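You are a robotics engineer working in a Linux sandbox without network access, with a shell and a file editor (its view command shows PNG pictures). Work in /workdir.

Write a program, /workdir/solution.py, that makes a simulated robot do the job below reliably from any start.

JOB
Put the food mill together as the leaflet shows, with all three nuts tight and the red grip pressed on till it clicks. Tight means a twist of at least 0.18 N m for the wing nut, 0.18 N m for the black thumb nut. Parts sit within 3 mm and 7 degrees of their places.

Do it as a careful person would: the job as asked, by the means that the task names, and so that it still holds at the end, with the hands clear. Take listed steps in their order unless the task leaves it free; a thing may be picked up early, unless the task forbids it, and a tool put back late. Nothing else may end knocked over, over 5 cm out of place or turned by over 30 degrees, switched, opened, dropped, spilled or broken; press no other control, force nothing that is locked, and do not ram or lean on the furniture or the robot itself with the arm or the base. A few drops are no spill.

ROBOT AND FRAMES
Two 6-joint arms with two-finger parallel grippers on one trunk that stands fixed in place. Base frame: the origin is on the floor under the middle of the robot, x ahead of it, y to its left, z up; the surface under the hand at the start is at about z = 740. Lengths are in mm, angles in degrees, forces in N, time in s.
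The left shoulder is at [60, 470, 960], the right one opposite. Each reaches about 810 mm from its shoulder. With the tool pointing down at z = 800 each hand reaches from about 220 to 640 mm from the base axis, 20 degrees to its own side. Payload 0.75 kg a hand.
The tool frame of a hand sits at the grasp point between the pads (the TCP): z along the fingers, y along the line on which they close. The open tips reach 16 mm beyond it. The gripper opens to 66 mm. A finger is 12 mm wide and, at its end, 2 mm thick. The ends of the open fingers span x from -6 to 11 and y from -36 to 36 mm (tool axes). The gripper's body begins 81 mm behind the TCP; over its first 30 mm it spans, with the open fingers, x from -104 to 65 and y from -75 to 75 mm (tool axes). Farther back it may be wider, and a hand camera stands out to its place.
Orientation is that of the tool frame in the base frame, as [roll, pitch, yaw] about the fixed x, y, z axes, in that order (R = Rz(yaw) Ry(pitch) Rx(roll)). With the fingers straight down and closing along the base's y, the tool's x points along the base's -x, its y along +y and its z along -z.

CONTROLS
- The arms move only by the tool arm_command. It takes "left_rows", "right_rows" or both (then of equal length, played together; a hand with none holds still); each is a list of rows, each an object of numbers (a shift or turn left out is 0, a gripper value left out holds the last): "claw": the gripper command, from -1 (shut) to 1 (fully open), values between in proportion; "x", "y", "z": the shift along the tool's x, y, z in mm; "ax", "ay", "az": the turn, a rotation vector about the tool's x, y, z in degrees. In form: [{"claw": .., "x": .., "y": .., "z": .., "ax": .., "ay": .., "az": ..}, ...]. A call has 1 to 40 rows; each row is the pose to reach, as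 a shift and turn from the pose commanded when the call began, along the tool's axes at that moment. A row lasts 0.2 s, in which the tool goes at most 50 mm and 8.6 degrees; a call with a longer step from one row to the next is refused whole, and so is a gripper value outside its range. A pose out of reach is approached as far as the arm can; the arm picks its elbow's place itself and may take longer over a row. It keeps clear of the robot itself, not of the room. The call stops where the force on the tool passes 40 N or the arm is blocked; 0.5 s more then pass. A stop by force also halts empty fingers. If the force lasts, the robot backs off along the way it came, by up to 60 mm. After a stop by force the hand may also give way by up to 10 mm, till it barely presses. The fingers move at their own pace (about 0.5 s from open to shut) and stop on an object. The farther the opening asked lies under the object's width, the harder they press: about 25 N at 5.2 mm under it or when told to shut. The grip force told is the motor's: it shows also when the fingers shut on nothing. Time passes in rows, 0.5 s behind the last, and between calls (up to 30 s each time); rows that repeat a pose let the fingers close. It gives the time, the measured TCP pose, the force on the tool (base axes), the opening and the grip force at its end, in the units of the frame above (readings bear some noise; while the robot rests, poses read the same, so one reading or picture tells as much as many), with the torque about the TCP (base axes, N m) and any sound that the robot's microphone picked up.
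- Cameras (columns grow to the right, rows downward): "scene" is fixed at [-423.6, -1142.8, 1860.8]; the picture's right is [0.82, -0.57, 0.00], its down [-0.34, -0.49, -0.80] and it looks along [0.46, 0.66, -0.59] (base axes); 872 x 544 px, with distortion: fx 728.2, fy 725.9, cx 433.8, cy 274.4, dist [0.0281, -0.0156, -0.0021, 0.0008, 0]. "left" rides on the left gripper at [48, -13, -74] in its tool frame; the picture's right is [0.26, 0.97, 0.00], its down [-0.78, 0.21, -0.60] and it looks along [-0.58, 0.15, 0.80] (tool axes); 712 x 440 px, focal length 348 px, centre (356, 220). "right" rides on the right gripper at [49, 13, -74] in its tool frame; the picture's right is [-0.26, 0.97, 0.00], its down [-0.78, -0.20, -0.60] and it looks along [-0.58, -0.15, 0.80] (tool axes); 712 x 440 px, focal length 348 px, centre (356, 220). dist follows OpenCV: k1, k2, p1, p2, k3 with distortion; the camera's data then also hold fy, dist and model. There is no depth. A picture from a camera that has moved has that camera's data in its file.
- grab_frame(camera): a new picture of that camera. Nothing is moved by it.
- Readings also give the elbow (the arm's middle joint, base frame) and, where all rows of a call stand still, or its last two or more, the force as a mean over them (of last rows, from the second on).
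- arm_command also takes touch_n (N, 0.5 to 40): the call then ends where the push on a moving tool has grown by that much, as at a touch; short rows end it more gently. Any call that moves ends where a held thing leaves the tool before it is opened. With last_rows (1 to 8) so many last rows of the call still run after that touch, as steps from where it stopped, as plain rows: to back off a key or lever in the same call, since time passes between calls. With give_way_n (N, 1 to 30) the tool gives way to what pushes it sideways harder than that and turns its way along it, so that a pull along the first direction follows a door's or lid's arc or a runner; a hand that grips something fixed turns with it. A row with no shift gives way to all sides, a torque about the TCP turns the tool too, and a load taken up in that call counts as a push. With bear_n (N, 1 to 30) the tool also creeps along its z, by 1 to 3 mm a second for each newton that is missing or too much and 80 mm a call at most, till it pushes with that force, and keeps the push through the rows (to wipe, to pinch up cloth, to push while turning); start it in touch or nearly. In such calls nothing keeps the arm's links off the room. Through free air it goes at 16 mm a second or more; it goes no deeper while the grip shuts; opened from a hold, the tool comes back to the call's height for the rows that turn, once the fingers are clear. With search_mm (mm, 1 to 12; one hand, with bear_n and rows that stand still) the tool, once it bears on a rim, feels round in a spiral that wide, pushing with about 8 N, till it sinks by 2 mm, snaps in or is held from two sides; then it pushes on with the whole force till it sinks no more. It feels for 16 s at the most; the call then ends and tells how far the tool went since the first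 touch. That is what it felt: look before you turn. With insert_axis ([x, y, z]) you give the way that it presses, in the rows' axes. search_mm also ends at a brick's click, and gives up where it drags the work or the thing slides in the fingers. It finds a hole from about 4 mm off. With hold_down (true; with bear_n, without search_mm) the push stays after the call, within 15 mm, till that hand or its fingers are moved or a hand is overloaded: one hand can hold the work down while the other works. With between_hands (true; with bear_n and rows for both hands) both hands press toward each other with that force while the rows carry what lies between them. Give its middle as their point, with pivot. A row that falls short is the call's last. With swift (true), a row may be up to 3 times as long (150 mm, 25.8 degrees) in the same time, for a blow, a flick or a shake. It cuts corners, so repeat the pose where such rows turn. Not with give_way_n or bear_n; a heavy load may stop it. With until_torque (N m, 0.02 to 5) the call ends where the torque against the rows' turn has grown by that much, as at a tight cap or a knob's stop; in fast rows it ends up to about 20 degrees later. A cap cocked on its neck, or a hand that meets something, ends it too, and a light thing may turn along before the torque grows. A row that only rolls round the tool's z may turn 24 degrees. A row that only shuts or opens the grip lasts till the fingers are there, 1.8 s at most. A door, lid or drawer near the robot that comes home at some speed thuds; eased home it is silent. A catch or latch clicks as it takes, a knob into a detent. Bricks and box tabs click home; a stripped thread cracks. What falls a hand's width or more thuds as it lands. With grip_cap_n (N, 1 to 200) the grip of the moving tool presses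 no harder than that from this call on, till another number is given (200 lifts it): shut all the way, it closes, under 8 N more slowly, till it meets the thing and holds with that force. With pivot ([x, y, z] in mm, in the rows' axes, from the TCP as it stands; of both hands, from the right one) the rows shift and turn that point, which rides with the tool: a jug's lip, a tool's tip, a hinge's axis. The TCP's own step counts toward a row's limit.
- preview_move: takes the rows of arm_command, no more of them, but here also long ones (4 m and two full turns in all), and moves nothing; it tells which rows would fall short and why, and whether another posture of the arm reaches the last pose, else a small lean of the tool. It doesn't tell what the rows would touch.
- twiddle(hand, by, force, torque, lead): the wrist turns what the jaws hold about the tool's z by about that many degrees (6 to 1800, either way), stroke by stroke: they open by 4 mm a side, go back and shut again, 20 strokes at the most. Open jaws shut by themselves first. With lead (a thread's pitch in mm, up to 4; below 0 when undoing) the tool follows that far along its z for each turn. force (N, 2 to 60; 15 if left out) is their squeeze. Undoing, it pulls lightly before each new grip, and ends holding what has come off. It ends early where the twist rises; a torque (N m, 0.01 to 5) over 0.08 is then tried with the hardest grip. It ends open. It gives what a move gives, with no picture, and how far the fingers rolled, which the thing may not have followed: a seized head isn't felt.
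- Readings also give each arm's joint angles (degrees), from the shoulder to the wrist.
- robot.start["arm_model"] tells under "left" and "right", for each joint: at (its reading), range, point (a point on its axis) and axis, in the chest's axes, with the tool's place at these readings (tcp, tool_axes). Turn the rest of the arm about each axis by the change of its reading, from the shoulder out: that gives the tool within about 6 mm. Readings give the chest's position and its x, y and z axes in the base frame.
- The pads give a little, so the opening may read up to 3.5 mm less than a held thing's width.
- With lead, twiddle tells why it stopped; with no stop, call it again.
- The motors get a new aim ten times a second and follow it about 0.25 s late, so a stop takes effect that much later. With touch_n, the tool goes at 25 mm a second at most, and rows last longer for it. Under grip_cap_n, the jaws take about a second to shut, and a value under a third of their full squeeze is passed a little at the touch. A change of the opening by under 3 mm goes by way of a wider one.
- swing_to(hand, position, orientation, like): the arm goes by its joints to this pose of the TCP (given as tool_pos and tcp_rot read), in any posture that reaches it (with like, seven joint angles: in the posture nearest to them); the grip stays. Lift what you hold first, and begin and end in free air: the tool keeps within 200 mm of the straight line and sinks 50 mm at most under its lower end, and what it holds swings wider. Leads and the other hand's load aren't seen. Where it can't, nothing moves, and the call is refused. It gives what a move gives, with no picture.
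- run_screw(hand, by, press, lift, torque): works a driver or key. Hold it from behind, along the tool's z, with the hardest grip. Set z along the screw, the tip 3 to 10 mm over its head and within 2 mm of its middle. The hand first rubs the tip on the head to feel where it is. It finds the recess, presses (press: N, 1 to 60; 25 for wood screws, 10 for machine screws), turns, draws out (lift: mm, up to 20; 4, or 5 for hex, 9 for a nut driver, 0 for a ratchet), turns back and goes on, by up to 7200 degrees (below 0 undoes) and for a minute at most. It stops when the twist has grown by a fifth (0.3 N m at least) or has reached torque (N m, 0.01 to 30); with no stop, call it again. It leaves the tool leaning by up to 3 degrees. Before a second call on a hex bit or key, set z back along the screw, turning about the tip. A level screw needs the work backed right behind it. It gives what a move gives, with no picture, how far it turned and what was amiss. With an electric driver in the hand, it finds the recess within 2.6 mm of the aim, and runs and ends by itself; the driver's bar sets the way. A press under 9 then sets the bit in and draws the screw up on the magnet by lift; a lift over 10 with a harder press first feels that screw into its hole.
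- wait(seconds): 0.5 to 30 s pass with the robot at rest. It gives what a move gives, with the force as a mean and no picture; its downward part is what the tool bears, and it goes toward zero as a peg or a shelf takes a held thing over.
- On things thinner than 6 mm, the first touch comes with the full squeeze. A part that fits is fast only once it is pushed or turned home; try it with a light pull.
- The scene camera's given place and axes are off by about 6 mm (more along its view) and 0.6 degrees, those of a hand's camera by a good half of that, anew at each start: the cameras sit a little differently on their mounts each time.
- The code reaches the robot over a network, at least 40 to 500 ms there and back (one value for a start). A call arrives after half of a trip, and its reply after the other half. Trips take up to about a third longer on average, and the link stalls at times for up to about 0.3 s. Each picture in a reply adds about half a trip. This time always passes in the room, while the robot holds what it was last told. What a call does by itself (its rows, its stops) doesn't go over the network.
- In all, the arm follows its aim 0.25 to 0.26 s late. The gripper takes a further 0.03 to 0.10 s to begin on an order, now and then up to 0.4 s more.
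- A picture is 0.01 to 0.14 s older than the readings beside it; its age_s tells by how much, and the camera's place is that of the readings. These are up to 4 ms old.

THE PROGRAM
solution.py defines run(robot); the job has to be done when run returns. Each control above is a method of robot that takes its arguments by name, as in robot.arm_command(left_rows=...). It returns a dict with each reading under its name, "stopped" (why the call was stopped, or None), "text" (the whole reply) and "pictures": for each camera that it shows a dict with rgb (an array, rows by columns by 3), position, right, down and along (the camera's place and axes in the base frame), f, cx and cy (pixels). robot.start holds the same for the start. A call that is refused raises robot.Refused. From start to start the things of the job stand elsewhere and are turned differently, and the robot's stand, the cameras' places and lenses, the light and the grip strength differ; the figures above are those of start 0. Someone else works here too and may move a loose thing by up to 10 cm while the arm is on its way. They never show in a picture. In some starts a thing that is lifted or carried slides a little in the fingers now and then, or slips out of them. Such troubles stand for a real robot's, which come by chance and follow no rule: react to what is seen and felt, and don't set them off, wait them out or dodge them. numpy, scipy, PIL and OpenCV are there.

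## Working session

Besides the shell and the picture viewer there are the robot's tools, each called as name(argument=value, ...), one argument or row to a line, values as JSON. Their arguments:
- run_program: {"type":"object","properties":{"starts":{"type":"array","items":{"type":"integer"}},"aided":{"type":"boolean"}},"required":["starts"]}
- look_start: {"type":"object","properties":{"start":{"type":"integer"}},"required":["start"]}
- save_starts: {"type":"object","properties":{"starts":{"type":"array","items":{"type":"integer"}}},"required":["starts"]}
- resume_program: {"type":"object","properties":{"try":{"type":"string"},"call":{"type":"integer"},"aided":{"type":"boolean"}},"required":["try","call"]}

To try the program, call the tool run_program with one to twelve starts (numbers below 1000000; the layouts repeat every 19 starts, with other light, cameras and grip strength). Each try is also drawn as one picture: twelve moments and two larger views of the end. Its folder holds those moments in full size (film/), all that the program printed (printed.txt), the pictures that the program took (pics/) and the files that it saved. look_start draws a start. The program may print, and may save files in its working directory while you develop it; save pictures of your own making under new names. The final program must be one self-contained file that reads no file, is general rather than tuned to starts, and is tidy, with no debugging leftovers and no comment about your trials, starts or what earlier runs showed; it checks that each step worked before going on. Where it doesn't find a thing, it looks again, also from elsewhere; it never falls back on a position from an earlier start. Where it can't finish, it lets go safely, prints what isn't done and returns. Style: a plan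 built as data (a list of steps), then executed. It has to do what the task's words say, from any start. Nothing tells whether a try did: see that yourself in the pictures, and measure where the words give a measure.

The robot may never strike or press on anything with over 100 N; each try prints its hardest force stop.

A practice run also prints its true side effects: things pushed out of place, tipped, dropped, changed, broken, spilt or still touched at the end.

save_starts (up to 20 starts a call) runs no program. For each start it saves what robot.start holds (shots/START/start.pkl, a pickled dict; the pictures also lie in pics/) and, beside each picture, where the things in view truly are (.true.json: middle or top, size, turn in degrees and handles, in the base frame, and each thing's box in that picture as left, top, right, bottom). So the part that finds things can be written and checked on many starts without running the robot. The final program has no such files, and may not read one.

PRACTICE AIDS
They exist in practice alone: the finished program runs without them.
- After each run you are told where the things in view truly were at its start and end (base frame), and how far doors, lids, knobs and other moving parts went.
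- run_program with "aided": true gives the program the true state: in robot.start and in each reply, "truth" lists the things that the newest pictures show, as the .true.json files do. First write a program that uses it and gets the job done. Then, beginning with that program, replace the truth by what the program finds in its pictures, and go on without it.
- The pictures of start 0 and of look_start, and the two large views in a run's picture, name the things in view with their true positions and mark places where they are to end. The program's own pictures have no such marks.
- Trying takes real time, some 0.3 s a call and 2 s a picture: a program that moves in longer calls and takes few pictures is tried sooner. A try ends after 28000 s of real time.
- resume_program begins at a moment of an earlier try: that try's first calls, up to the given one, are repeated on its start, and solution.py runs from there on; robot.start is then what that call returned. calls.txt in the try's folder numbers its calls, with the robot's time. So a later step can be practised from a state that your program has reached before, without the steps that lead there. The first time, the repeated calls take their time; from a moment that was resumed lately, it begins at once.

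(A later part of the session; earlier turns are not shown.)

```bash
cd /workdir; df -h . | tail -1; cat > dev/lib.py <<'EOF'
import numpy as np, pickle, cv2
from scipy.spatial.transform import Rotation as Rot
np.set_printoptions(precision=2,suppress=True,linewidth=160)
def rv(v): return cv2.Rodrigues(np.asarray(v,float))[0]
def logr(R): return Rot.from_matrix(R).as_rotvec()
def Rz(a): return rv([0,0,np.radians(a)])
def Ry(a): return rv([0,np.radians(a),0])
def Rx(a): return rv([np.radians(a),0,0])
DOWN=np.diag([-1.,1,-1])
SIDE={'left':1,'right':-1}
PT=np.array([[0,0,-48],[0,0,0],[59.55,0,300],[59.55,0,500],[59.55,0,600],[59.55,0,704.7]])
LIM=np.array([[-175,175],[-104,70],[13.5,178],[-175,175],[-105,126],[-175,175.]])
def chain(h,q):
    s=SIDE[h]; AX=np.array([[0,0,-s],[0,1,0],[0,1,0],[0,0,-s],[0,1,0],[0,0,-s]],float)
    R=np.eye(3);t=np.array([60,470*s,960.]);P=[];A=[]
    for i in range(6):
        P.append(R@PT[i]+t);A.append(R@AX[i])
        Ri=rv(AX[i]*np.radians(q[i])); t=t+R@(PT[i]-Ri@PT[i]);R=R@Ri
    return R@np.array([59.55,0,799.8])+t,R,np.array(P),np.array(A)
def ik(h,p,R):
    s=SIDE[h]; w=p-R[:,2]*199.8-[60,470*s,960]
    a=np.arctan2(w[1],w[0]); r=np.hypot(w[0],w[1]); d=np.hypot(r,w[2]); L=np.hypot(59.55,300); b=np.arctan2(59.55,300)
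    c=(d*d-L*L-9e4)/(600*L)
    if abs(c)>1: return None
    e=np.arccos(c); q2=np.arctan2(r,w[2])-np.arctan2(300*np.sin(e),L+300*c)-b; q3=e+b
    M=(rv([0,0,a])@rv([0,q2+q3,0])).T@R
    q5=np.arccos(np.clip(M[2,2],-1,1)); q4=np.arctan2(M[1,2],M[0,2]); q6=np.arctan2(M[2,1],-M[2,0])
    q=np.degrees([-s*a,q2,q3,-s*q4,q5,-s*q6])
    return q if np.all((q>LIM[:,0])&(q<LIM[:,1])) else None
def pose(r,h): return np.array(r[h+'_tool_pos'],float), Rot.from_euler('xyz',r[h+'_tcp_rot'],degrees=True).as_matrix()
def joints(r,h): return np.array(r[h+'_joint angles'])[[0,1,3,4,5,6]]
def eul(R): return Rot.from_matrix(R).as_euler('xyz',degrees=True)
def camtool(start,h):
    p,R=pose(start,h); c=start['pictures'][h]
    return R.T@(c['position']-p), R.T@np.array([c['right'],c['down'],c['along']]).T
CAMP={'left':np.array([48,-13,-74.]),'right':np.array([49,13,-74.])}
CAMA={'left':np.array([-.58,.15,.8]),'right':np.array([-.58,-.15,.8])}
class Bot:
    def __init__(s,robot):
        s.r=robot; s.cmd={h:pose(robot.start,h) for h in SIDE}; s.last=robot.start; s.log=[]
    def call(s,name,**kw):
        r=getattr(s.r,name)(**kw)
        if 'time' in r: s.last=r
        return r
    def move(s,h,p,R=None,step=35,turn=7.5,claw=None,hold=0,**kw):
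        p0,R0=s.cmd[h]; p=np.array(p,float); R=R0 if R is None else R
        d=R0.T@(p-p0); w=np.degrees(logr(R0.T@R))
        n=int(max(1,np.ceil(np.linalg.norm(d)/step),np.ceil(np.linalg.norm(w)/turn)))
        if n>38-hold:
            s.move(h,(p+p0)/2,R0@rv(np.radians(w/2)),step,turn,claw,**kw)
            if s.last['stopped']: return s.last
            return s.move(h,p,R,step,turn,claw,hold,**kw)
        rows=[dict(zip(('x','y','z','ax','ay','az'),map(float,np.r_[d,w]*min(k,n)/n))) for k in range(1,n+1+hold)]
        if claw is not None:
            for x in rows: x['claw']=float(claw)
        r=s.call('arm_command',**{h+'_rows':rows},**kw)
        s.cmd[h]=(p,R)
        if r['stopped'] or 'out of reach' in r['text']:
            print('!!',h,r['stopped'],[l for l in r['text'].split('\n') if 'reach' in l]); s.cmd[h]=pose(r,h)
        return r
    def snap(s,cam,tag=''):
        r=s.r.grab_frame(camera=cam)
        s.log.append(dict(cam=cam,tag=tag,pic=r['pictures'][cam],truth=r.get('truth'),read={k:v for k,v in s.last.items() if k not in('pictures','truth','text')},cmd=dict(s.cmd)))
        return s.log[-1]
    def save(s,name='log.pkl'): pickle.dump(s.log,open(name,'wb'))
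def viewpose(h,target,d,R):
    return np.array(target)-R@CAMA[h]*d-R@CAMP[h]
def toolR(yaw,pitch=0,roll=0): return Rz(yaw)@Ry(-pitch)@Rx(roll)@DOWN
EOF
cat > solution.py <<'EOF'
import sys; sys.path.insert(0,'/workdir/dev')
from lib import *
def run(robot):
    b=Bot(robot)
    T={}
    for t in robot.start['truth']: T.setdefault(t['name'],[]).append(np.array(t['centre']))
    b.move('right',[300,-380,1050],DOWN)
    def views(h,name,tgt,lst,zsafe):
        for d,yaw,pitch in lst:
            R=toolR(yaw,pitch); p=viewpose(h,tgt,d,R)
            if ik(h,p,R) is None: print('unreach',name,d,yaw,pitch); continue
            c=b.cmd[h][0]
            if c[2]<zsafe: b.move(h,[c[0],c[1],zsafe])
            b.move(h,[p[0],p[1],max(p[2],zsafe)],R)
            b.move(h,p,R,hold=2); b.snap(h,name)
            print(name,d,yaw,pitch,pose(b.last,h)[0]-p,np.degrees(logr(pose(b.last,h)[1]@R.T)))
    H=T['food mill hopper'][0]
    views('left','hopper',H,[(300,0,-30),(300,-45,-20),(300,-90,-10),(250,-120,0),(250,-45,0),(250,0,0),(260,30,0),(260,-60,15)],940)
    views('left','stud',H+[5,105,50],[(150,0,0),(150,-60,0),(140,-90,15),(150,-90,-25)],930)
    views('left','bottom',H+[0,0,0],[(170,-45,-10)],930)
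    views('left','disc',T['sieve disc'][0],[(150,-30,-25),(150,-60,0),(140,-110,0)],900)
    views('left','paddle',T['mill paddle'][0],[(190,-60,-15),(190,0,0),(190,60,0),(190,-90,0),(170,0,25),(170,-50,25)],920)
    views('left','sleeve',T['spacer sleeve'][0],[(150,0,-25),(140,-30,0)],900)
    views('left','board',T['blue drying board'][1],[(330,0,-30),(330,-60,-10),(330,50,-10)],920)
    b.move('left',[300,400,1050],DOWN)
    views('right','bar',T['bridge bar'][0],[(220,35,-25),(150,35,0),(160,-50,0)],860)
    views('right','crank',T['mill crank'][0],[(150,60,-20),(140,60,10),(140,0,0),(140,120,0)],920)
    for w in T['wing nut']: views('right','wing',w,[(130,60,-15),(130,30,5),(130,90,15),(130,0,20)],900)
    views('right','thumb',T['black thumb nut'][0],[(130,40,-15),(130,40,20)],880)
    views('right','grip',T['red crank grip'][0],[(150,40,0),(150,40,25)],900)
    views('right','hopper',H,[(300,45,0),(300,70,0),(280,30,10)],940)
    views('right','board',T['blue drying board'][0],[(330,20,-20),(330,60,-5),(330,-30,-10)],940)
    b.save()
EOF
```

```text
/dev/vda        252G  1.5G   80G   2% /
```

run_program(
  starts=[0],
  aided=true,
)

```text
start 0: the program ran to its end; ended at 281 s after 194 calls; force stops 0; side effects: none; picture: runs/003_start0/film.png
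truly, at the start (base frame, mm): food mill hopper middle [420.0, 100.0, 806.0], turned -93.0 degrees; sieve disc middle [290.0, 323.0, 758.0], turned 27.0 degrees; mill paddle middle [465.0, 413.0, 800.0], turned 11.0 degrees; spacer sleeve middle [352.0, 427.0, 770.0], turned 28.0 degrees; bridge bar middle [334.0, -300.0, 751.0], turned -55.0 degrees; mill crank middle [332.0, -114.0, 761.0], turned 148.0 degrees; wing nut middle [564.0, -270.0, 749.0], turned 145.0 degrees; wing nut middle [265.0, -67.0, 757.0], turned 90.0 degrees; black thumb nut middle [452.0, -165.0, 757.0], turned 29.0 degrees; red crank grip middle [537.0, -69.0, 768.0], turned 115.0 degrees; blue drying board middle [398.0, -163.0, 744.0], turned -89.0 degrees; blue drying board middle [406.0, 370.0, 753.0], turned -90.0 degrees; mill leaflet middle [732.0, 44.0, 873.0], turned -91.0 degrees
truly, at the end (base frame, mm): food mill hopper middle [420.0, 100.0, 806.0], turned -93.0 degrees; sieve disc middle [290.0, 323.0, 758.0], turned 27.0 degrees; mill paddle middle [465.0, 413.0, 800.0], turned 11.0 degrees; spacer sleeve middle [352.0, 427.0, 770.0], turned 28.0 degrees; bridge bar middle [334.0, -300.0, 751.0], turned -55.0 degrees; mill crank middle [332.0, -114.0, 761.0], turned 148.0 degrees; wing nut middle [564.0, -270.0, 749.0], turned 145.0 degrees; wing nut middle [265.0, -67.0, 757.0], turned 90.0 degrees; black thumb nut middle [452.0, -165.0, 757.0], turned 29.0 degrees; red crank grip middle [537.0, -69.0, 768.0], turned 115.0 degrees; blue drying board middle [398.0, -163.0, 744.0], turned -89.0 degrees; blue drying board middle [406.0, 370.0, 753.0], turned -90.0 degrees; mill leaflet middle [732.0, 44.0, 873.0], turned -91.0 degrees
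 -60 0 [ 0.53 -2.22  5.5 ] [-0.52 -0.3   0.2 ]
stud 140 -90 15 [ 1.7  -3.1   6.09] [-0.8  -0.48  0.03]
stud 150 -90 -25 [ 0.7  -1.61  4.63] [-0.8  -0.46 -0.11]
bottom 170 -45 -10 [ 2.16 -2.38  6.06] [-0.56 -0.43  0.02]
disc 150 -30 -25 [ 3.62 -2.43  2.93] [-0.89 -0.64  0.21]
disc 150 -60 0 [ 4.43 -3.82  4.7 ] [-0.94 -0.77  0.2 ]
disc 140 -110 0 [ 3.66 -3.33  4.9 ] [-0.81 -0.77  0.1 ]
paddle 190 -60 -15 [ 1.17 -1.6   3.46] [-1.04 -0.6  -0.  ]
paddle 190 0 0 [ 1.  -0.8  2.4] [-0.9 -0.3 -0.1]
paddle 190 60 0 [ 2.28 -3.78  5.8 ] [-0.88 -0.53 -0.1 ]
paddle 190 -90 0 [ 0.9 -2.9  3.1] [-0.7 -0.5  0.2]
paddle 170 0 25 [ 2.16 -1.8   3.89] [-0.9  -0.61  0.27]
paddle 170 -50 25 [ 2.5  -3.37  1.49] [-0.98 -0.7  -0.04]
sleeve 150 0 -25 [ 4.11 -2.3   3.33] [-1.   -0.6   0.06]
sleeve 140 -30 0 [ 2.85 -2.27  2.3 ] [-1.02 -0.57  0.09]
board 330 0 -30 [-2.21 -1.4   1.56] [-0.78  0.01 -0.45]
board 330 -60 -10 [ 1.82 -2.18 -2.11] [-0.61  0.45  0.22]
board 330 50 -10 [-2.19  3.07  1.19] [-0.24  0.33 -0.22]
bar 220 35 -25 [-3.19 -0.85  2.04] [ 0.37  0.26 -0.21]
bar 150 35 0 [2.18 3.71 3.4 ] [ 0.65 -0.4  -0.1 ]
bar 160 -50 0 [2.43 1.68 3.  ] [ 0.76 -0.28 -0.  ]
crank 150 60 -20 [1.81 3.25 6.48] [ 0.92 -0.2   0.1 ]
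crank 140 60 10 [1.68 3.28 5.27] [ 0.52 -0.3  -0.1 ]
crank 140 0 0 [2.4 1.5 6.4] [ 0.3 -0.4  0.2]
crank 140 120 0 [1.03 4.09 5.5 ] [ 0.73 -0.27 -0.  ]
wing 130 60 -15 [2.1  2.91 4.59] [0.67 0.17 0.17]
wing 130 30 5 [1.59 3.03 2.82] [ 0.54 -0.15 -0.06]
wing 130 90 15 [-0.1   2.87  2.66] [ 0.7  -0.1   0.17]
wing 130 0 20 [0.47 2.7  3.44] [ 0.56 -0.1  -0.09]
wing 130 60 -15 [0.5  3.81 4.79] [ 0.51 -0.52 -0.05]
wing 130 30 5 [2.69 2.13 6.32] [ 0.46 -0.2  -0.17]
wing 130 90 15 [1.6  3.07 5.16] [ 0.8  -0.29  0.12]
!! right None ["right hand out of reach, approached as far as the arm can: row 4 (row 4: the arm would meet the robot's body; short by 10.0 mm and 0.0 degrees)"]
wing 130 0 20 [ 0.87  3.1  12.74] [ 0.56 -0.3  -0.29]
thumb 130 40 -15 [ 1.96 -0.98  1.09] [0.08 0.2  0.35]
thumb 130 40 20 [-0.46  1.36  2.64] [-0.01 -0.14  0.57]
grip 150 40 0 [ 2.02 -0.95  2.9 ] [0.01 0.14 0.2 ]
grip 150 40 25 [ 0.78 -0.64  1.67] [-0.05  0.35 -0.02]
hopper 300 45 0 [-2.88  0.86 -4.2 ] [-0.64  0.07  0.7 ]
hopper 300 70 0 [  0.62   0.52 -16.5 ] [-1.49  0.86 -0.  ]
hopper 280 30 10 [ 0.47 -0.25 -4.13] [-0.51  0.28  0.35]
board 330 20 -20 [ 4.56  0.94 -8.55] [-0.77  0.47  0.21]
board 330 60 -5 [ 2.76  1.06 -3.79] [-0.63  0.71  0.37]
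board 330 -30 -10 [ 0.93 -3.83 -2.44] [-0.56  0.21  0.2 ]
```

```bash
cd /workdir; head -12 runs/003_start0/printed.txt; cat > dev/sheet.py <<'EOF'
import sys,pickle,cv2,numpy as np
def sheet(ims,cols,name,labels=None):
    h,w=ims[0].shape[:2]; rows=-(-len(ims)//cols); W=np.zeros((rows*h,cols*w,3),np.uint8)
    for i,im in enumerate(ims):
        im=np.ascontiguousarray(im).copy()
        if labels is not None: cv2.putText(im,str(labels[i]),(4,16),0,0.55,(0,255,0),2)
        W[i//cols*h:i//cols*h+im.shape[0],i%cols*w:i%cols*w+im.shape[1]]=im
    cv2.imwrite(name,W[:,:,::-1])
if __name__=='__main__':
    L=pickle.load(open(sys.argv[1],'rb')); idx=eval(sys.argv[2])
    sheet([L[i]['pic']['rgb'] for i in idx],int(sys.argv[3]) if len(sys.argv)>3 else 2,'/tmp/a.png',[f"{i} {L[i]['tag']}" for i in idx])
EOF
python3 -c "
import pickle
L=pickle.load(open('runs/003_start0/log.pkl','rb'));print([(i,l['tag']) for i,l in enumerate(L)])"
python3 dev/sheet.py runs/003_start0/log.pkl "[0,1,3,7,8,9]"
```

```text
unreach hopper 300 0 -30
hopper 300 -45 -20 [ 0.2  -0.15  2.42] [-0.35 -0.08 -0.03]
hopper 300 -90 -10 [ 0.7  -2.26 -5.96] [0.3  0.69 0.42]
hopper 250 -120 0 [ 1.42 -2.05  5.7 ] [-0.44 -0.56  0.1 ]
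hopper 250 -45 0 [ 0.91 -0.57 -1.4 ] [-0.14  0.14 -0.3 ]
hopper 250 0 0 [2.4 0.1 5.9] [-0.7 -0.6 -0. ]
hopper 260 30 0 [1.23 1.62 1.2 ] [-0.12 -0.19 -0.1 ]
hopper 260 -60 15 [ 0.91 -0.93  6.57] [-0.86 -0.72 -0.05]
stud 150 0 0 [ 1.  -1.   7.5] [-0.8 -0.6 -0.5]
stud 150 -60 0 [ 0.53 -2.22  5.5 ] [-0.52 -0.3   0.2 ]
stud 140 -90 15 [ 1.7  -3.1   6.09] [-0.8  -0.48  0.03]
stud 150 -90 -25 [ 0.7  -1.61  4.63] [-0.8  -0.46 -0.11]
[(0, 'hopper'), (1, 'hopper'), (2, 'hopper'), (3, 'hopper'), (4, 'hopper'), (5, 'hopper'), (6, 'hopper'), (7, 'stud'), (8, 'stud'), (9, 'stud'), (10, 'stud'), (11, 'bottom'), (12, 'disc'), (13, 'disc'), (14, 'disc'), (15, 'paddle'), (16, 'paddle'), (17, 'paddle'), (18, 'paddle'), (19, 'paddle'), (20, 'paddle'), (21, 'sleeve'), (22, 'sleeve'), (23, 'board'), (24, 'board'), (25, 'board'), (26, 'bar'), (27, 'bar'), (28, 'bar'), (29, 'crank'), (30, 'crank'), (31, 'crank'), (32, 'crank'), (33, 'wing'), (34, 'wing'), (35, 'wing'), (36, 'wing'), (37, 'wing'), (38, 'wing'), (39, 'wing'), (40, 'wing'), (41, 'thumb'), (42, 'thumb'), (43, 'grip'), (44, 'grip'), (45, 'hopper'), (46, 'hopper'), (47, 'hopper'), (48, 'board'), (49, 'board'), (50, 'board')]
```

View /tmp/a.png

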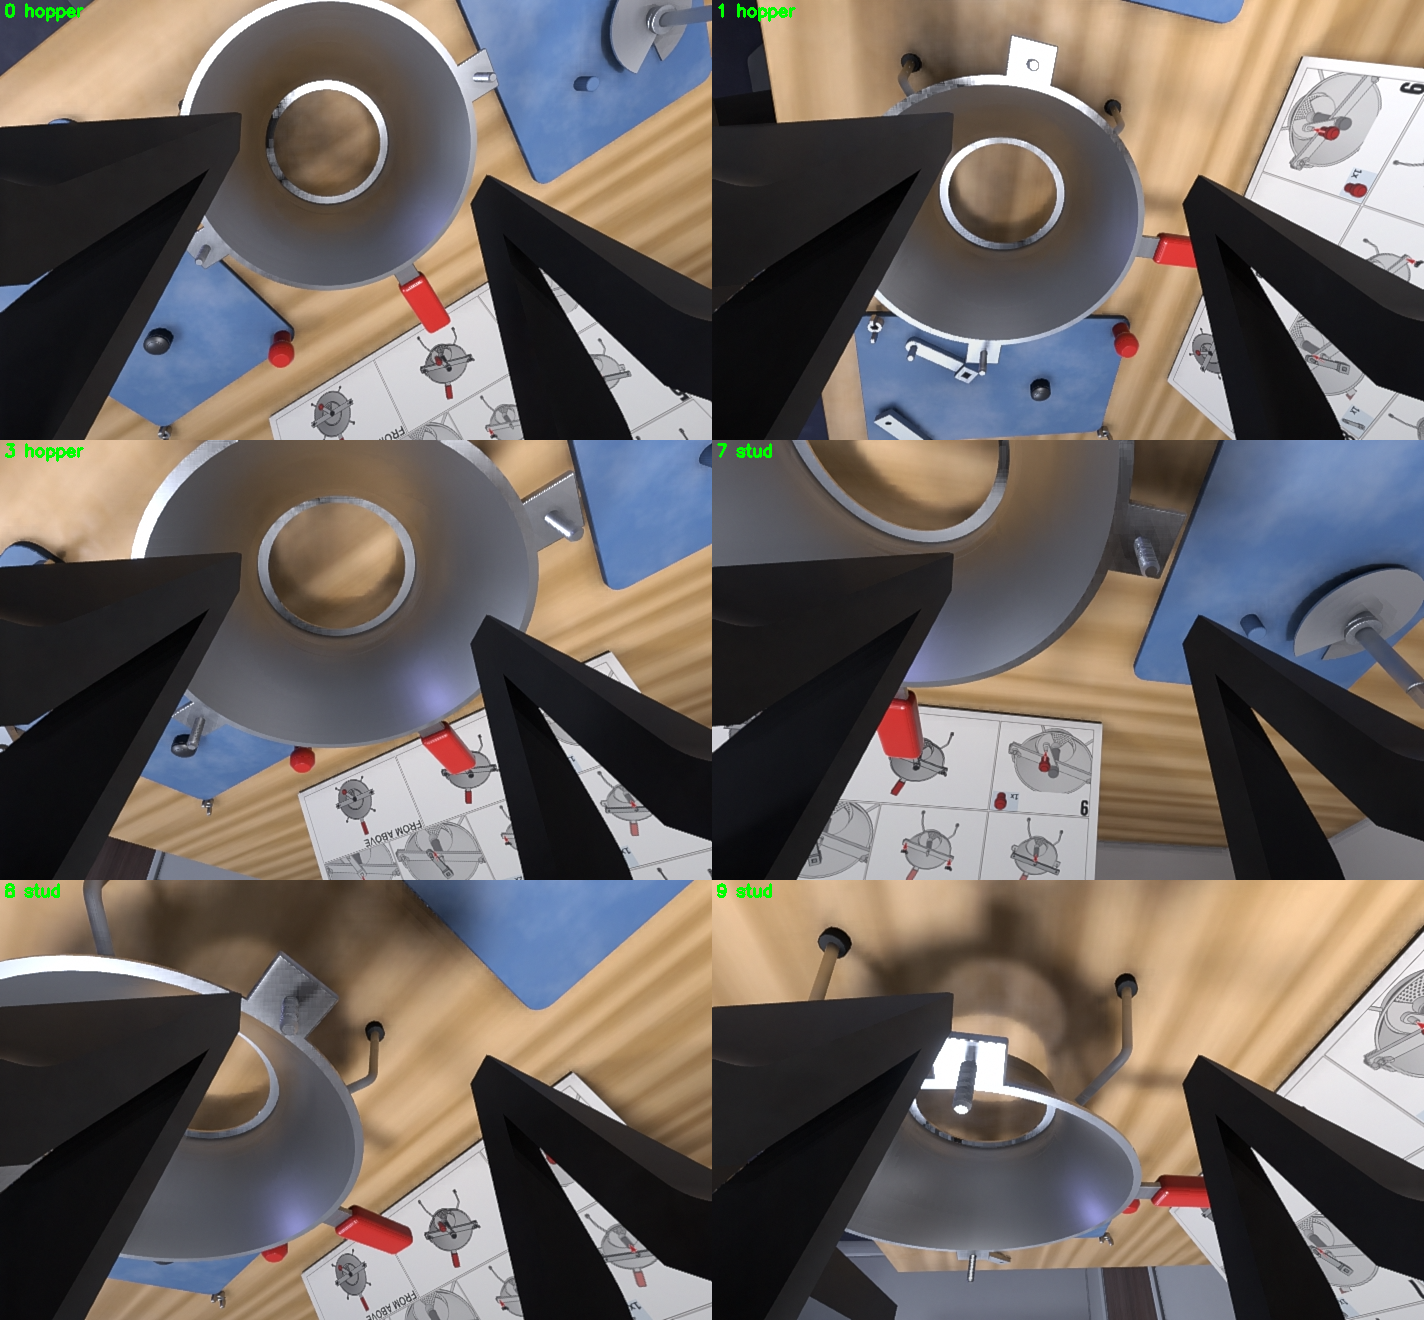

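```bash
cd /workdir; cat > /tmp/s.py <<'EOF'
import sys; sys.path.insert(0,'dev')
from sheet import *
L=pickle.load(open('runs/003_start0/log.pkl','rb'))
idx=[12,13,15,16,17,18,19,20,21,22,27,28]
sheet([cv2.resize(L[i]['pic']['rgb'][70:370,216:496],None,fx=1.5,fy=1.5,interpolation=cv2.INTER_CUBIC) for i in idx],4,'/tmp/a.png',idx)
idx=list(range(29,45))
sheet([cv2.resize(L[i]['pic']['rgb'][120:320,246:466],None,fx=1.8,fy=1.8,interpolation=cv2.INTER_CUBIC) for i in idx],4,'/tmp/b.png',idx)
EOF
python3 /tmp/s.py
```

```text
(no output)
```

View /tmp/a.png

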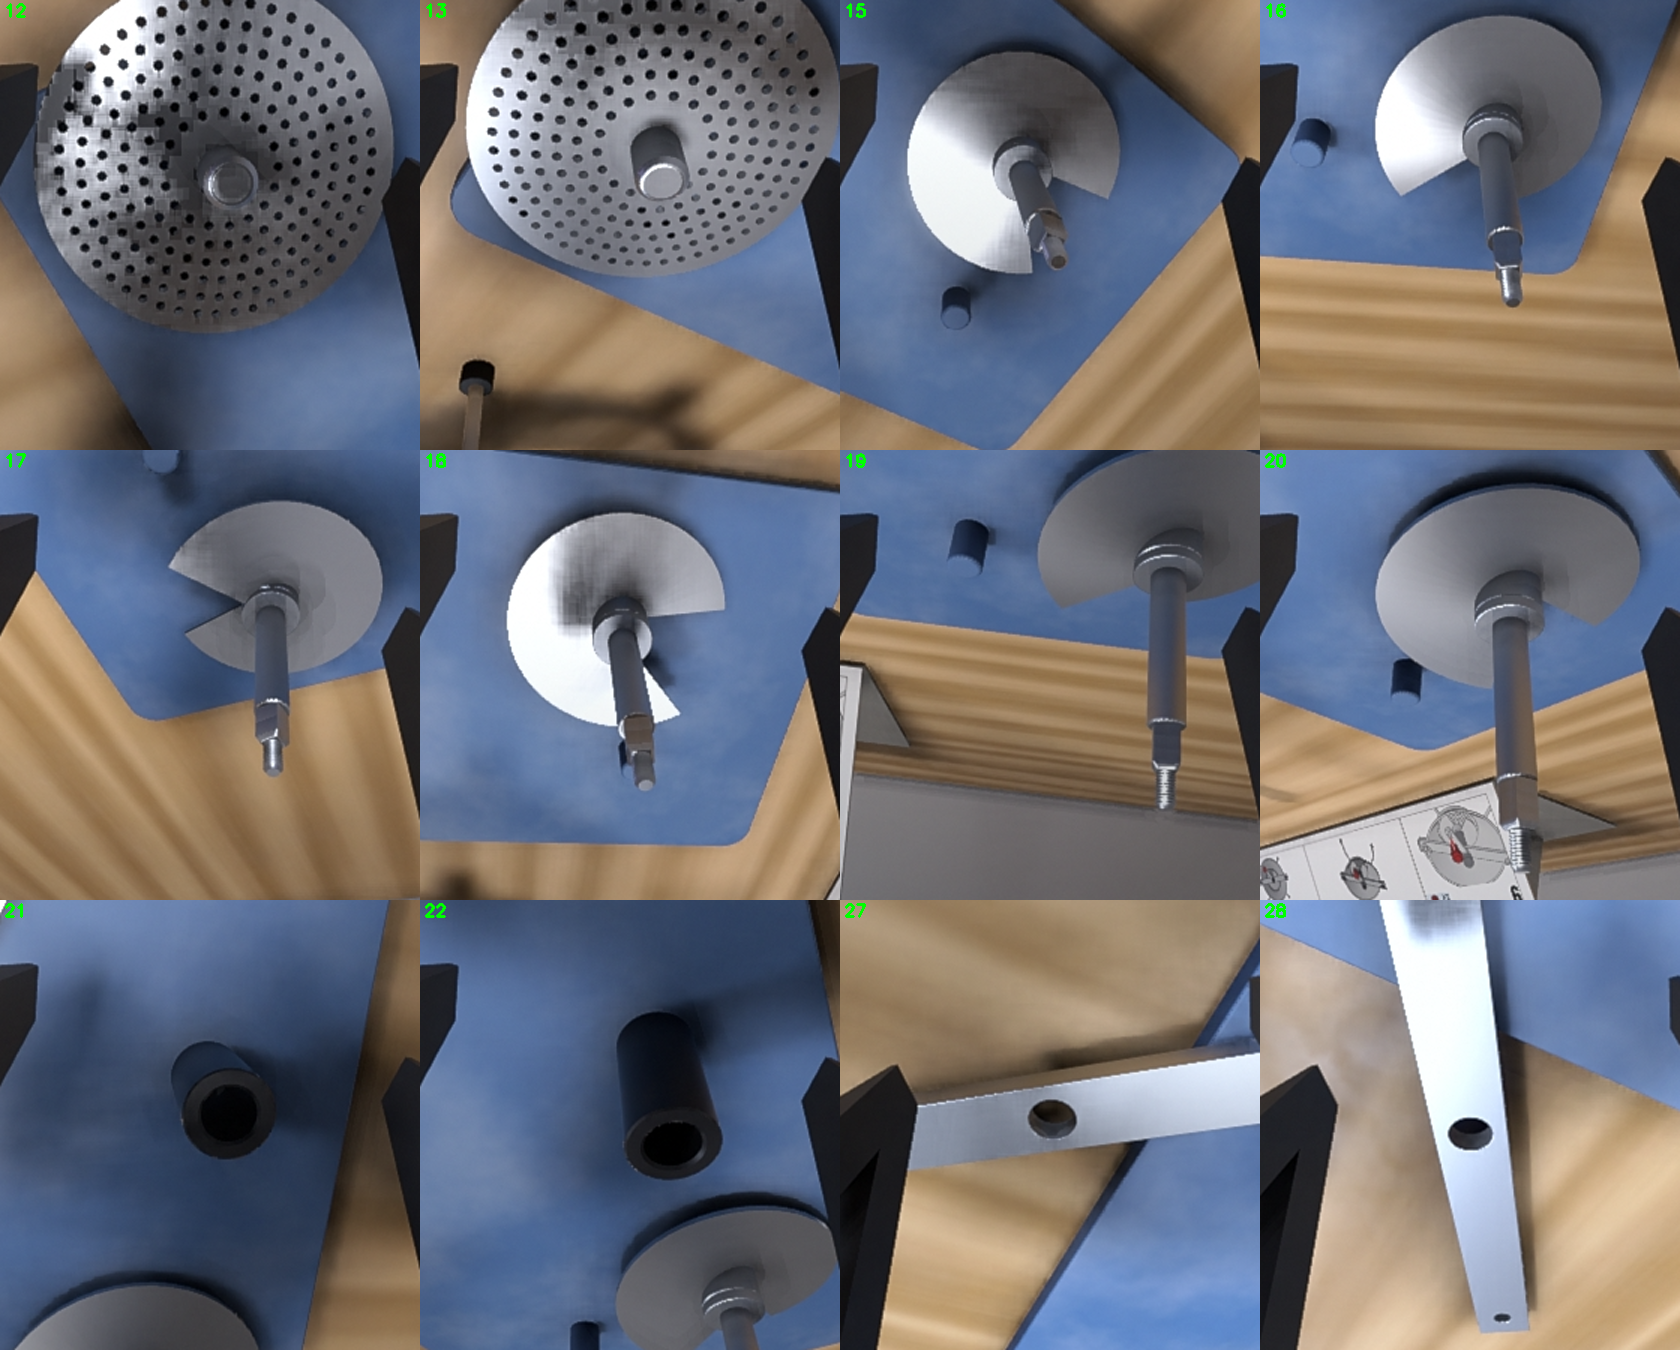

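View /tmp/b.png

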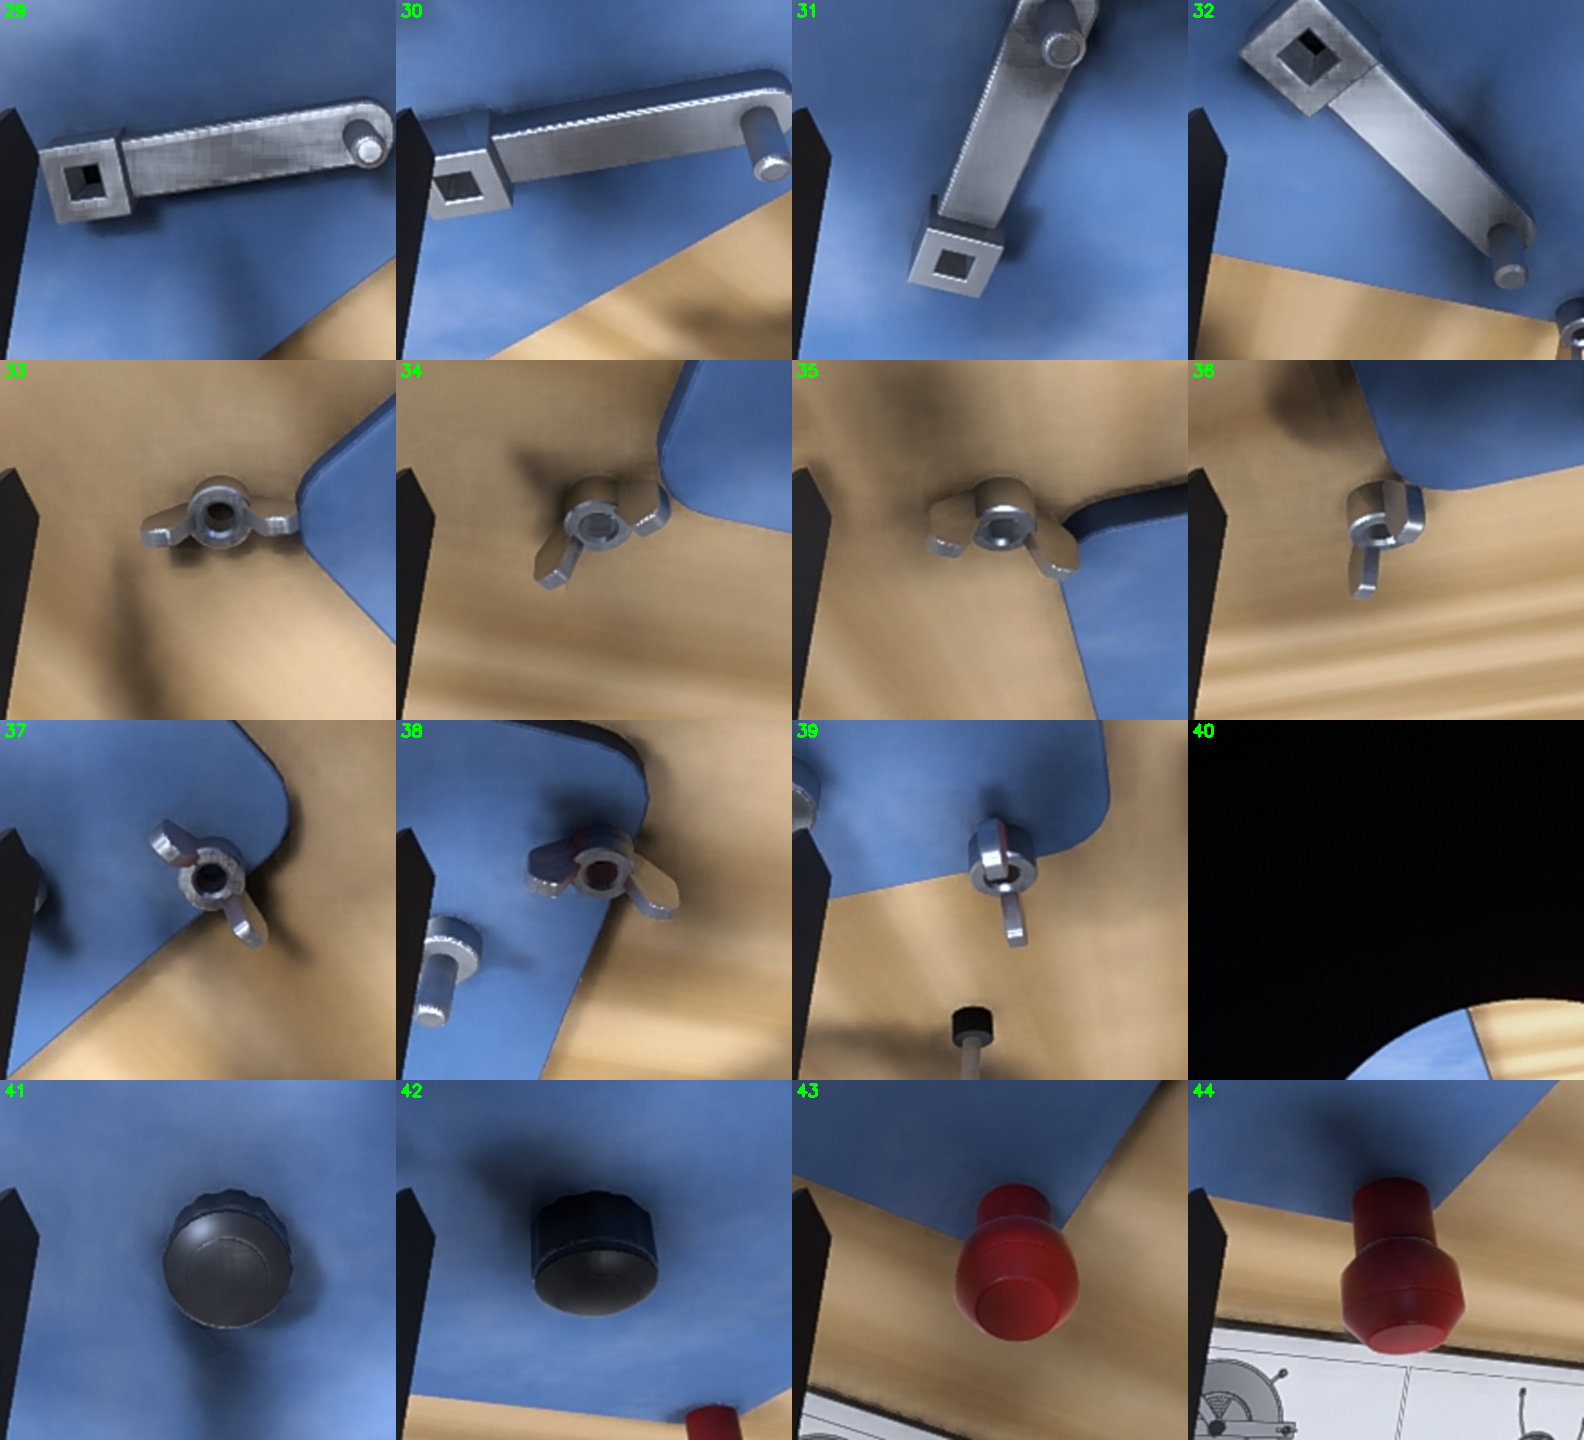

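```bash
cd /workdir; cat > dev/calib0.py <<'EOF'
import sys; sys.path.insert(0,'/workdir/dev')
from lib import *
from scipy.optimize import least_squares
L=pickle.load(open(sys.argv[1],'rb'))
def ring(r,z,n=32): a=np.arange(n)*2*np.pi/n; return np.c_[r*np.cos(a),r*np.sin(a),np.full(n,z)]
def boxp(a,b,c): return np.array([[x*a/2,y*b/2,z*c/2] for x in(-1,1) for y in(-1,1) for z in(-1,1)])
SH={'spacer sleeve':np.r_[ring(11,-21),ring(11,21)],'black thumb nut':np.r_[ring(13,-8.5),ring(13,4),ring(7,8.5)],
'red crank grip':np.r_[ring(9,-19),ring(14,5),ring(14,11),ring(9,19)],'sieve disc':np.r_[ring(50,-9.5),ring(50,-7),ring(6,9.5)],
'wing nut':np.r_[ring(7,-8.5),[[15,0,8],[-15,0,8],[16,0,5],[-16,0,5]]]}
obs=[]
for i,l in enumerate(L):
    for t in l['truth']:
        if t['name'] in SH and 'box' in t:
            b=np.array(t['box'],float)
            if b[0]<2 or b[1]<2 or b[2]>709 or b[3]>437: continue
            obs.append((i,SH[t['name']]@Rz(t['yaw']).T+t['centre'],b,t['name']))
print(len(obs), L[0]['truth'][1])
def cam(l,x,mode):
    h=l['cam']; c=l['pic']; Rc=np.array([c['right'],c['down'],c['along']]).T; pc=c['position']
    q=joints(l['read'],h); p0,R0,P,A=chain(h,q)
    dq=x[:6].copy()
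    if mode>=1:
        m=[(P[2]+P[1])/2,(P[4]+P[2])/2,(p0+P[4])/2]
        g=np.array([0,0,-1.]); 
        tq=lambda j,ms:sum(w*A[j]@np.cross(mm-P[j],g) for mm,w in ms)/300
        dq[1]+=x[12]*tq(1,[(m[0],.8),(m[1],.6),(m[2],1)]); dq[2]+=x[13]*tq(2,[(m[1],.6),(m[2],1)]); dq[4]+=x[14]*tq(4,[(m[2],3)]); dq[3]+=x[15]*tq(3,[(m[2],3)])
    p1,R1,_,_=chain(h,q+dq); D=R1@R0.T
    return p1+D@(pc-p0)+R1@x[6:9], R1@rv(np.radians(x[9:12]))@R0.T@Rc, p1-p0, np.degrees(logr(D))
for h in SIDE:
  for mode in (0,1):
    O=[o for o in obs if L[o[0]]['cam']==h]
    def res(x):
        C={i:cam(L[i],x,mode) for i in set(o[0] for o in O)}; out=[]
        for i,P,b,n in O:
            pc,Rc,_,_=C[i]; X=(P-pc)@Rc; c=L[i]['pic']; u=X[:,:2]/X[:,2:]*c['f']+[c['cx'],c['cy']]
            out+=list(np.r_[u.min(0),u.max(0)]-b)
        return np.r_[out,x[:6]/5,x[6:9]/3,x[9:12]/.4,x[12:]/3]
    x=np.zeros(16)
    for sc in(10,3,1): s=least_squares(res,x,loss='cauchy',f_scale=sc); x=s.x
    r=s.fun[:-16]; print(h,mode,len(O),x,'med',np.median(abs(r)),np.percentile(abs(r),[75,90]))
    pickle.dump(x,open(f'/tmp/x_{h}_{mode}.pkl','wb'))
  for i in sorted(set(o[0] for o in O))[::3]: print(i,*cam(L[i],x,1)[2:], np.median(r.reshape(-1,2,2)[[o[0]==i for o in O]].reshape(-1,2),axis=0))
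EOF
python3 dev/calib0.py runs/003_start0/log.pkl
```

```text
0 {'name': 'sieve disc', 'centre': [290.0, 323.0, 758.0], 'size': [100.0, 100.0, 19.0], 'yaw': 27.0, 'tilt': 0, 'foot_top_z': [749.0, 768.0]}
numpy/_core/fromnumeric.py:3860: RuntimeWarning: Mean of empty slice.
  return _methods._mean(a, axis=axis, dtype=dtype,
numpy/_core/_methods.py:144: RuntimeWarning: invalid value encountered in scalar divide
  ret = ret.dtype.type(ret / rcount)
Traceback (most recent call last):
  File "/workdir/dev/calib0.py", line 40, in <module>
    r=s.fun[:-16]; print(h,mode,len(O),x,'med',np.median(abs(r)),np.percentile(abs(r),[75,90]))
                                                                 ~~~~~~~~~~~~~^^^^^^^^^^^^^^^^
IndexError: index -1 is out of bounds for axis 0 with size 0
```

```bash
cd /workdir; cat > dev/vis.py <<'EOF'
from lib import *
from scipy.spatial import ConvexHull
def unit(v): return v/np.maximum(np.linalg.norm(v,axis=-1,keepdims=True),1e-12)
def ring(r,z,n=32,at=(0,0)):
    a=(np.arange(n)+.5)*2*np.pi/n; r=r*(1+np.pi**2/(3*n*n))
    return np.c_[at[0]+r*np.cos(a),at[1]+r*np.sin(a),np.full(n,float(z))]
def lathe(*prof,n=32,at=(0,0)): return np.vstack([ring(r,z,n,at) for r,z in prof])
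def prism(xy,z0,z1): xy=np.array(xy,float); return np.vstack([np.c_[xy,np.full(len(xy),float(z))] for z in(z0,z1)])
def rect(x0,x1,y0,y1): return [(x0,y0),(x1,y0),(x1,y1),(x0,y1)]
def rrect(a,b,r,n=5):
    return [(sx*(a-r)+r*np.cos(t),sy*(b-r)+r*np.sin(t)) for k,(sx,sy) in enumerate([(1,1),(-1,1),(-1,-1),(1,-1)]) for t in (k+np.linspace(0,1,n))*np.pi/2]
class Shape:
    """solids: convex, give edges and hide; loops: closed lines seen from +z; blocks: only hide"""
    def __init__(s,solids=(),loops=(),blocks=(),lines=(),spacing=1.5):
        s.V=s.verts(solids,loops,blocks,lines); E=[]; s.planes=[]; o=0; up=np.array([0,0,1.])
        for k,V in enumerate(list(solids)+list(blocks)):
            H=ConvexHull(V); eq=H.equations
            s.planes.append((eq[np.unique(eq.round(4)+0,axis=0,return_index=True)[1]],V.mean(0),np.linalg.norm(V-V.mean(0),axis=1).max()))
            if k>=len(solids): continue
            for f,nb in enumerate(H.neighbors):
                for j,g in enumerate(nb):
                    if g>f and eq[f,:3]@eq[g,:3]<.9999: E.append((*(np.delete(H.simplices[f],j)+o),*eq[f,:3],*eq[g,:3],eq[f,:3]@eq[g,:3]<.8,k))
            o+=len(V)
        for k,V in enumerate(list(loops)+list(lines)):
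            E+=[(o+i,o+(i+1)%len(V),*up,*up,1,100+k) for i in range(len(V)-(k>=len(loops)))]; o+=len(V)
        E=np.array(E,float); I=E[:,:2].astype(int); ln=np.linalg.norm(s.V[I[:,1]]-s.V[I[:,0]],axis=1); n=np.ceil(ln/spacing).astype(int)
        e=np.repeat(np.arange(len(E)),n); s.f=(np.concatenate([np.arange(k) for k in n])+.5)/n[e]; s.I=I[e]
        s.N1=E[e,2:5]; s.N2=E[e,5:8]; s.sharp=E[e,8]>0; s.part=E[e,9].astype(int); s.T=(s.V[s.I[:,1]]-s.V[s.I[:,0]])/n[e,None]; s.P=s.points(s.V)
    @staticmethod
    def verts(solids=(),loops=(),blocks=(),lines=(),**k): return np.vstack(list(solids)+list(loops)+list(lines))
    def points(s,V): return V[s.I[:,0]]*(1-s.f[:,None])+V[s.I[:,1]]*s.f[:,None]
    def hides(s,P,eye,margin=-.25):
        D=eye-P; out=np.zeros(len(P),bool); dd=(D*D).sum(1)
        for eq,c,r in s.planes:
            t=np.clip(((c-P)*D).sum(1)/dd,0,1); k=np.flatnonzero(~out&(np.linalg.norm(P+t[:,None]*D-c,axis=1)<r+max(margin,0)))
            if not len(k): continue
            a=P[k]@eq[:,:3].T+eq[:,3]-margin; b=D[k]@eq[:,:3].T; b[abs(b)<1e-9]=1e-9; t=-a/b
            out[k]=np.where(b<0,t,0).max(1).clip(0)<np.where(b>0,t,1).min(1).clip(None,1)
        return out
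    def edges(s,eye):
        d=eye-s.P; a=(d*s.N1).sum(1)>0; b=(d*s.N2).sum(1)>0
        k=np.flatnonzero((a!=b)|(a&s.sharp)); return k[~s.hides(s.P[k],eye)]
def feat(rgb):
    L=np.log(cv2.GaussianBlur(rgb.astype(np.float32),(0,0),.6)+25)
    return np.dstack([L.mean(2),L[...,0]-L[...,2],(L[...,0]+L[...,2])/2-L[...,1]])
def sample(im,uv): return cv2.remap(im,uv[...,0].astype(np.float32),uv[...,1].astype(np.float32),cv2.INTER_LINEAR,borderMode=cv2.BORDER_REPLICATE)
class View:
    def __init__(s,pic,mask=None):
        s.rgb=pic['rgb']; s.f=pic['f']; s.c=np.array([pic['cx'],pic['cy']])-.5; s.p=np.array(pic['position'],float)
        s.R=Rot.from_matrix(np.array([pic['right'],pic['down'],pic['along']]).T).as_matrix(); F=feat(s.rgb)
        s.gx=cv2.Sobel(F,-1,1,0,scale=1/8); s.gy=cv2.Sobel(F,-1,0,1,scale=1/8); s.mask=np.zeros(s.rgb.shape[:2],bool) if mask is None else mask
    def proj(s,X):
        Y=(X-s.p)@s.R; return Y[...,:2]/Y[...,2:]*s.f+s.c
    def ok(s,X):
        Y=(X-s.p)@s.R; u=np.rint(Y[:,:2]/np.maximum(Y[:,2:],1e-3)*s.f+s.c); h,w=s.mask.shape
        k=(Y[:,2]>15)&(u[:,0]>2)&(u[:,1]>2)&(u[:,0]<w-3)&(u[:,1]<h-3)
        k[k]=~s.mask[u[k,1].astype(int),u[k,0].astype(int)]; return k
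    def response(s,uv,n):
        gx=sample(s.gx,uv); gy=sample(s.gy,uv); nx=n[...,0,None]; ny=n[...,1,None]
        a=np.linalg.norm(gx*nx+gy*ny,axis=-1); b=np.linalg.norm(gx*ny-gy*nx,axis=-1)
        return np.maximum(a-b,0)
    def seek(s,u,n,sig):
        m=int(np.ceil(2.5*sig+1)); t=np.arange(-m,m+.1,.5)
        g=s.response(u[:,None]+t[None,:,None]*n[:,None],n[:,None])
        gx=sample(s.gx,u[:,None]+t[None,:,None]*n[:,None]); gy=sample(s.gy,u[:,None]+t[None,:,None]*n[:,None])
        a=np.linalg.norm(gx*n[:,None,0,None]+gy*n[:,None,1,None],axis=-1); a=cv2.GaussianBlur(a,(5,1),.9)
        pk=(a[:,1:-1]>=a[:,:-2])&(a[:,1:-1]>a[:,2:]); q=g[:,1:-1]**2/(g[:,1:-1]**2+.03**2)
        sc=pk*q*np.exp(-t[1:-1]**2/(2*sig*sig)); j=sc.argmax(1); i=np.arange(len(u))
        l,c,r=a[i,j],a[i,j+1],a[i,j+2]
        return t[j+1]+np.clip(.25*(l-r)/np.minimum(l-2*c+r,-1e-9),-.5,.5),(pk*q)[i,j]
def outline(v,sh,p,R,others=()):
    k=sh.edges(R.T@(v.p-p)); X=sh.P[k]@R.T+p; o=v.ok(X); k=k[o]; X=X[o]
    for s2,p2,R2 in others:
        o=~s2.hides((X-p2)@R2,R2.T@(v.p-p2),.5); k=k[o]; X=X[o]
    u=v.proj(X); t=v.proj(X+sh.T[k]@R.T)-u; ln=np.linalg.norm(t,axis=1)
    return k,X,u,unit(t)[:,::-1]*[1,-1],ln
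def draw(v,items,scale=2,crop=None):
    im=cv2.resize(v.rgb,None,fx=scale,fy=scale,interpolation=cv2.INTER_CUBIC)
    for i,(sh,p,R) in enumerate(items):
        for x,y in (outline(v,sh,p,R,items[:i]+items[i+1:])[2]+.5)*scale-.5: cv2.circle(im,(int(x*4),int(y*4)),3,(0,255,0),-1,cv2.LINE_AA,2)
    return im if crop is None else im[crop[1]*scale:crop[3]*scale,crop[0]*scale:crop[2]*scale]
EOF
cat > dev/rough.py <<'EOF'
import sys; sys.path.insert(0,'/workdir/dev')
from vis import *
from sheet import sheet
L=pickle.load(open('runs/003_start0/log.pkl','rb'))
masks={}
for h in SIDE:
    m=np.percentile(np.array([l['pic']['rgb'].max(2) for l in L if l['cam']==h]),75,axis=0)<75
    m=cv2.morphologyEx(m.astype(np.uint8),cv2.MORPH_OPEN,np.ones((3,3)))
    n,lab,st,_=cv2.connectedComponentsWithStats(m); M=np.zeros_like(m)
    for i in np.argsort(-st[1:,4])[:2]+1: cv2.fillConvexPoly(M,cv2.convexHull(np.argwhere(lab==i)[:,::-1].astype(np.int32)),1)
    masks[h]=cv2.dilate(M,np.ones((9,9)))>0
pickle.dump(masks,open('/tmp/masks0.pkl','wb'))
board=Shape([prism(rrect(105,155,12),0,9)],spacing=4)
cyl=lambda r,h:Shape([lathe((r,0),(r,h))])
items=[(board,np.array([398,-163,740.]),Rz(-89)),(board,np.array([406,370,740.]),Rz(-90)),(cyl(11,42),np.array([352,427,749.]),np.eye(3)),(cyl(13,15),np.array([452,-165,749.]),np.eye(3)),(cyl(50,2),np.array([290,323,749.]),np.eye(3)),
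(Shape([prism(rect(-118,118,-11,11),-4,4)]),np.array([334,-300,751.]),Rz(-55)),(Shape(loops=[ring(95,108,96),ring(45,50,64)]),np.array([379,102,740.]),np.eye(3))]
idx=[0,1,23,24,48,49]
sheet([draw(View(L[i]['pic'],masks[L[i]['cam']]),items,1) for i in idx],2,'/tmp/a.png',idx)
EOF
python3 dev/rough.py
```

```text
(no output)
```

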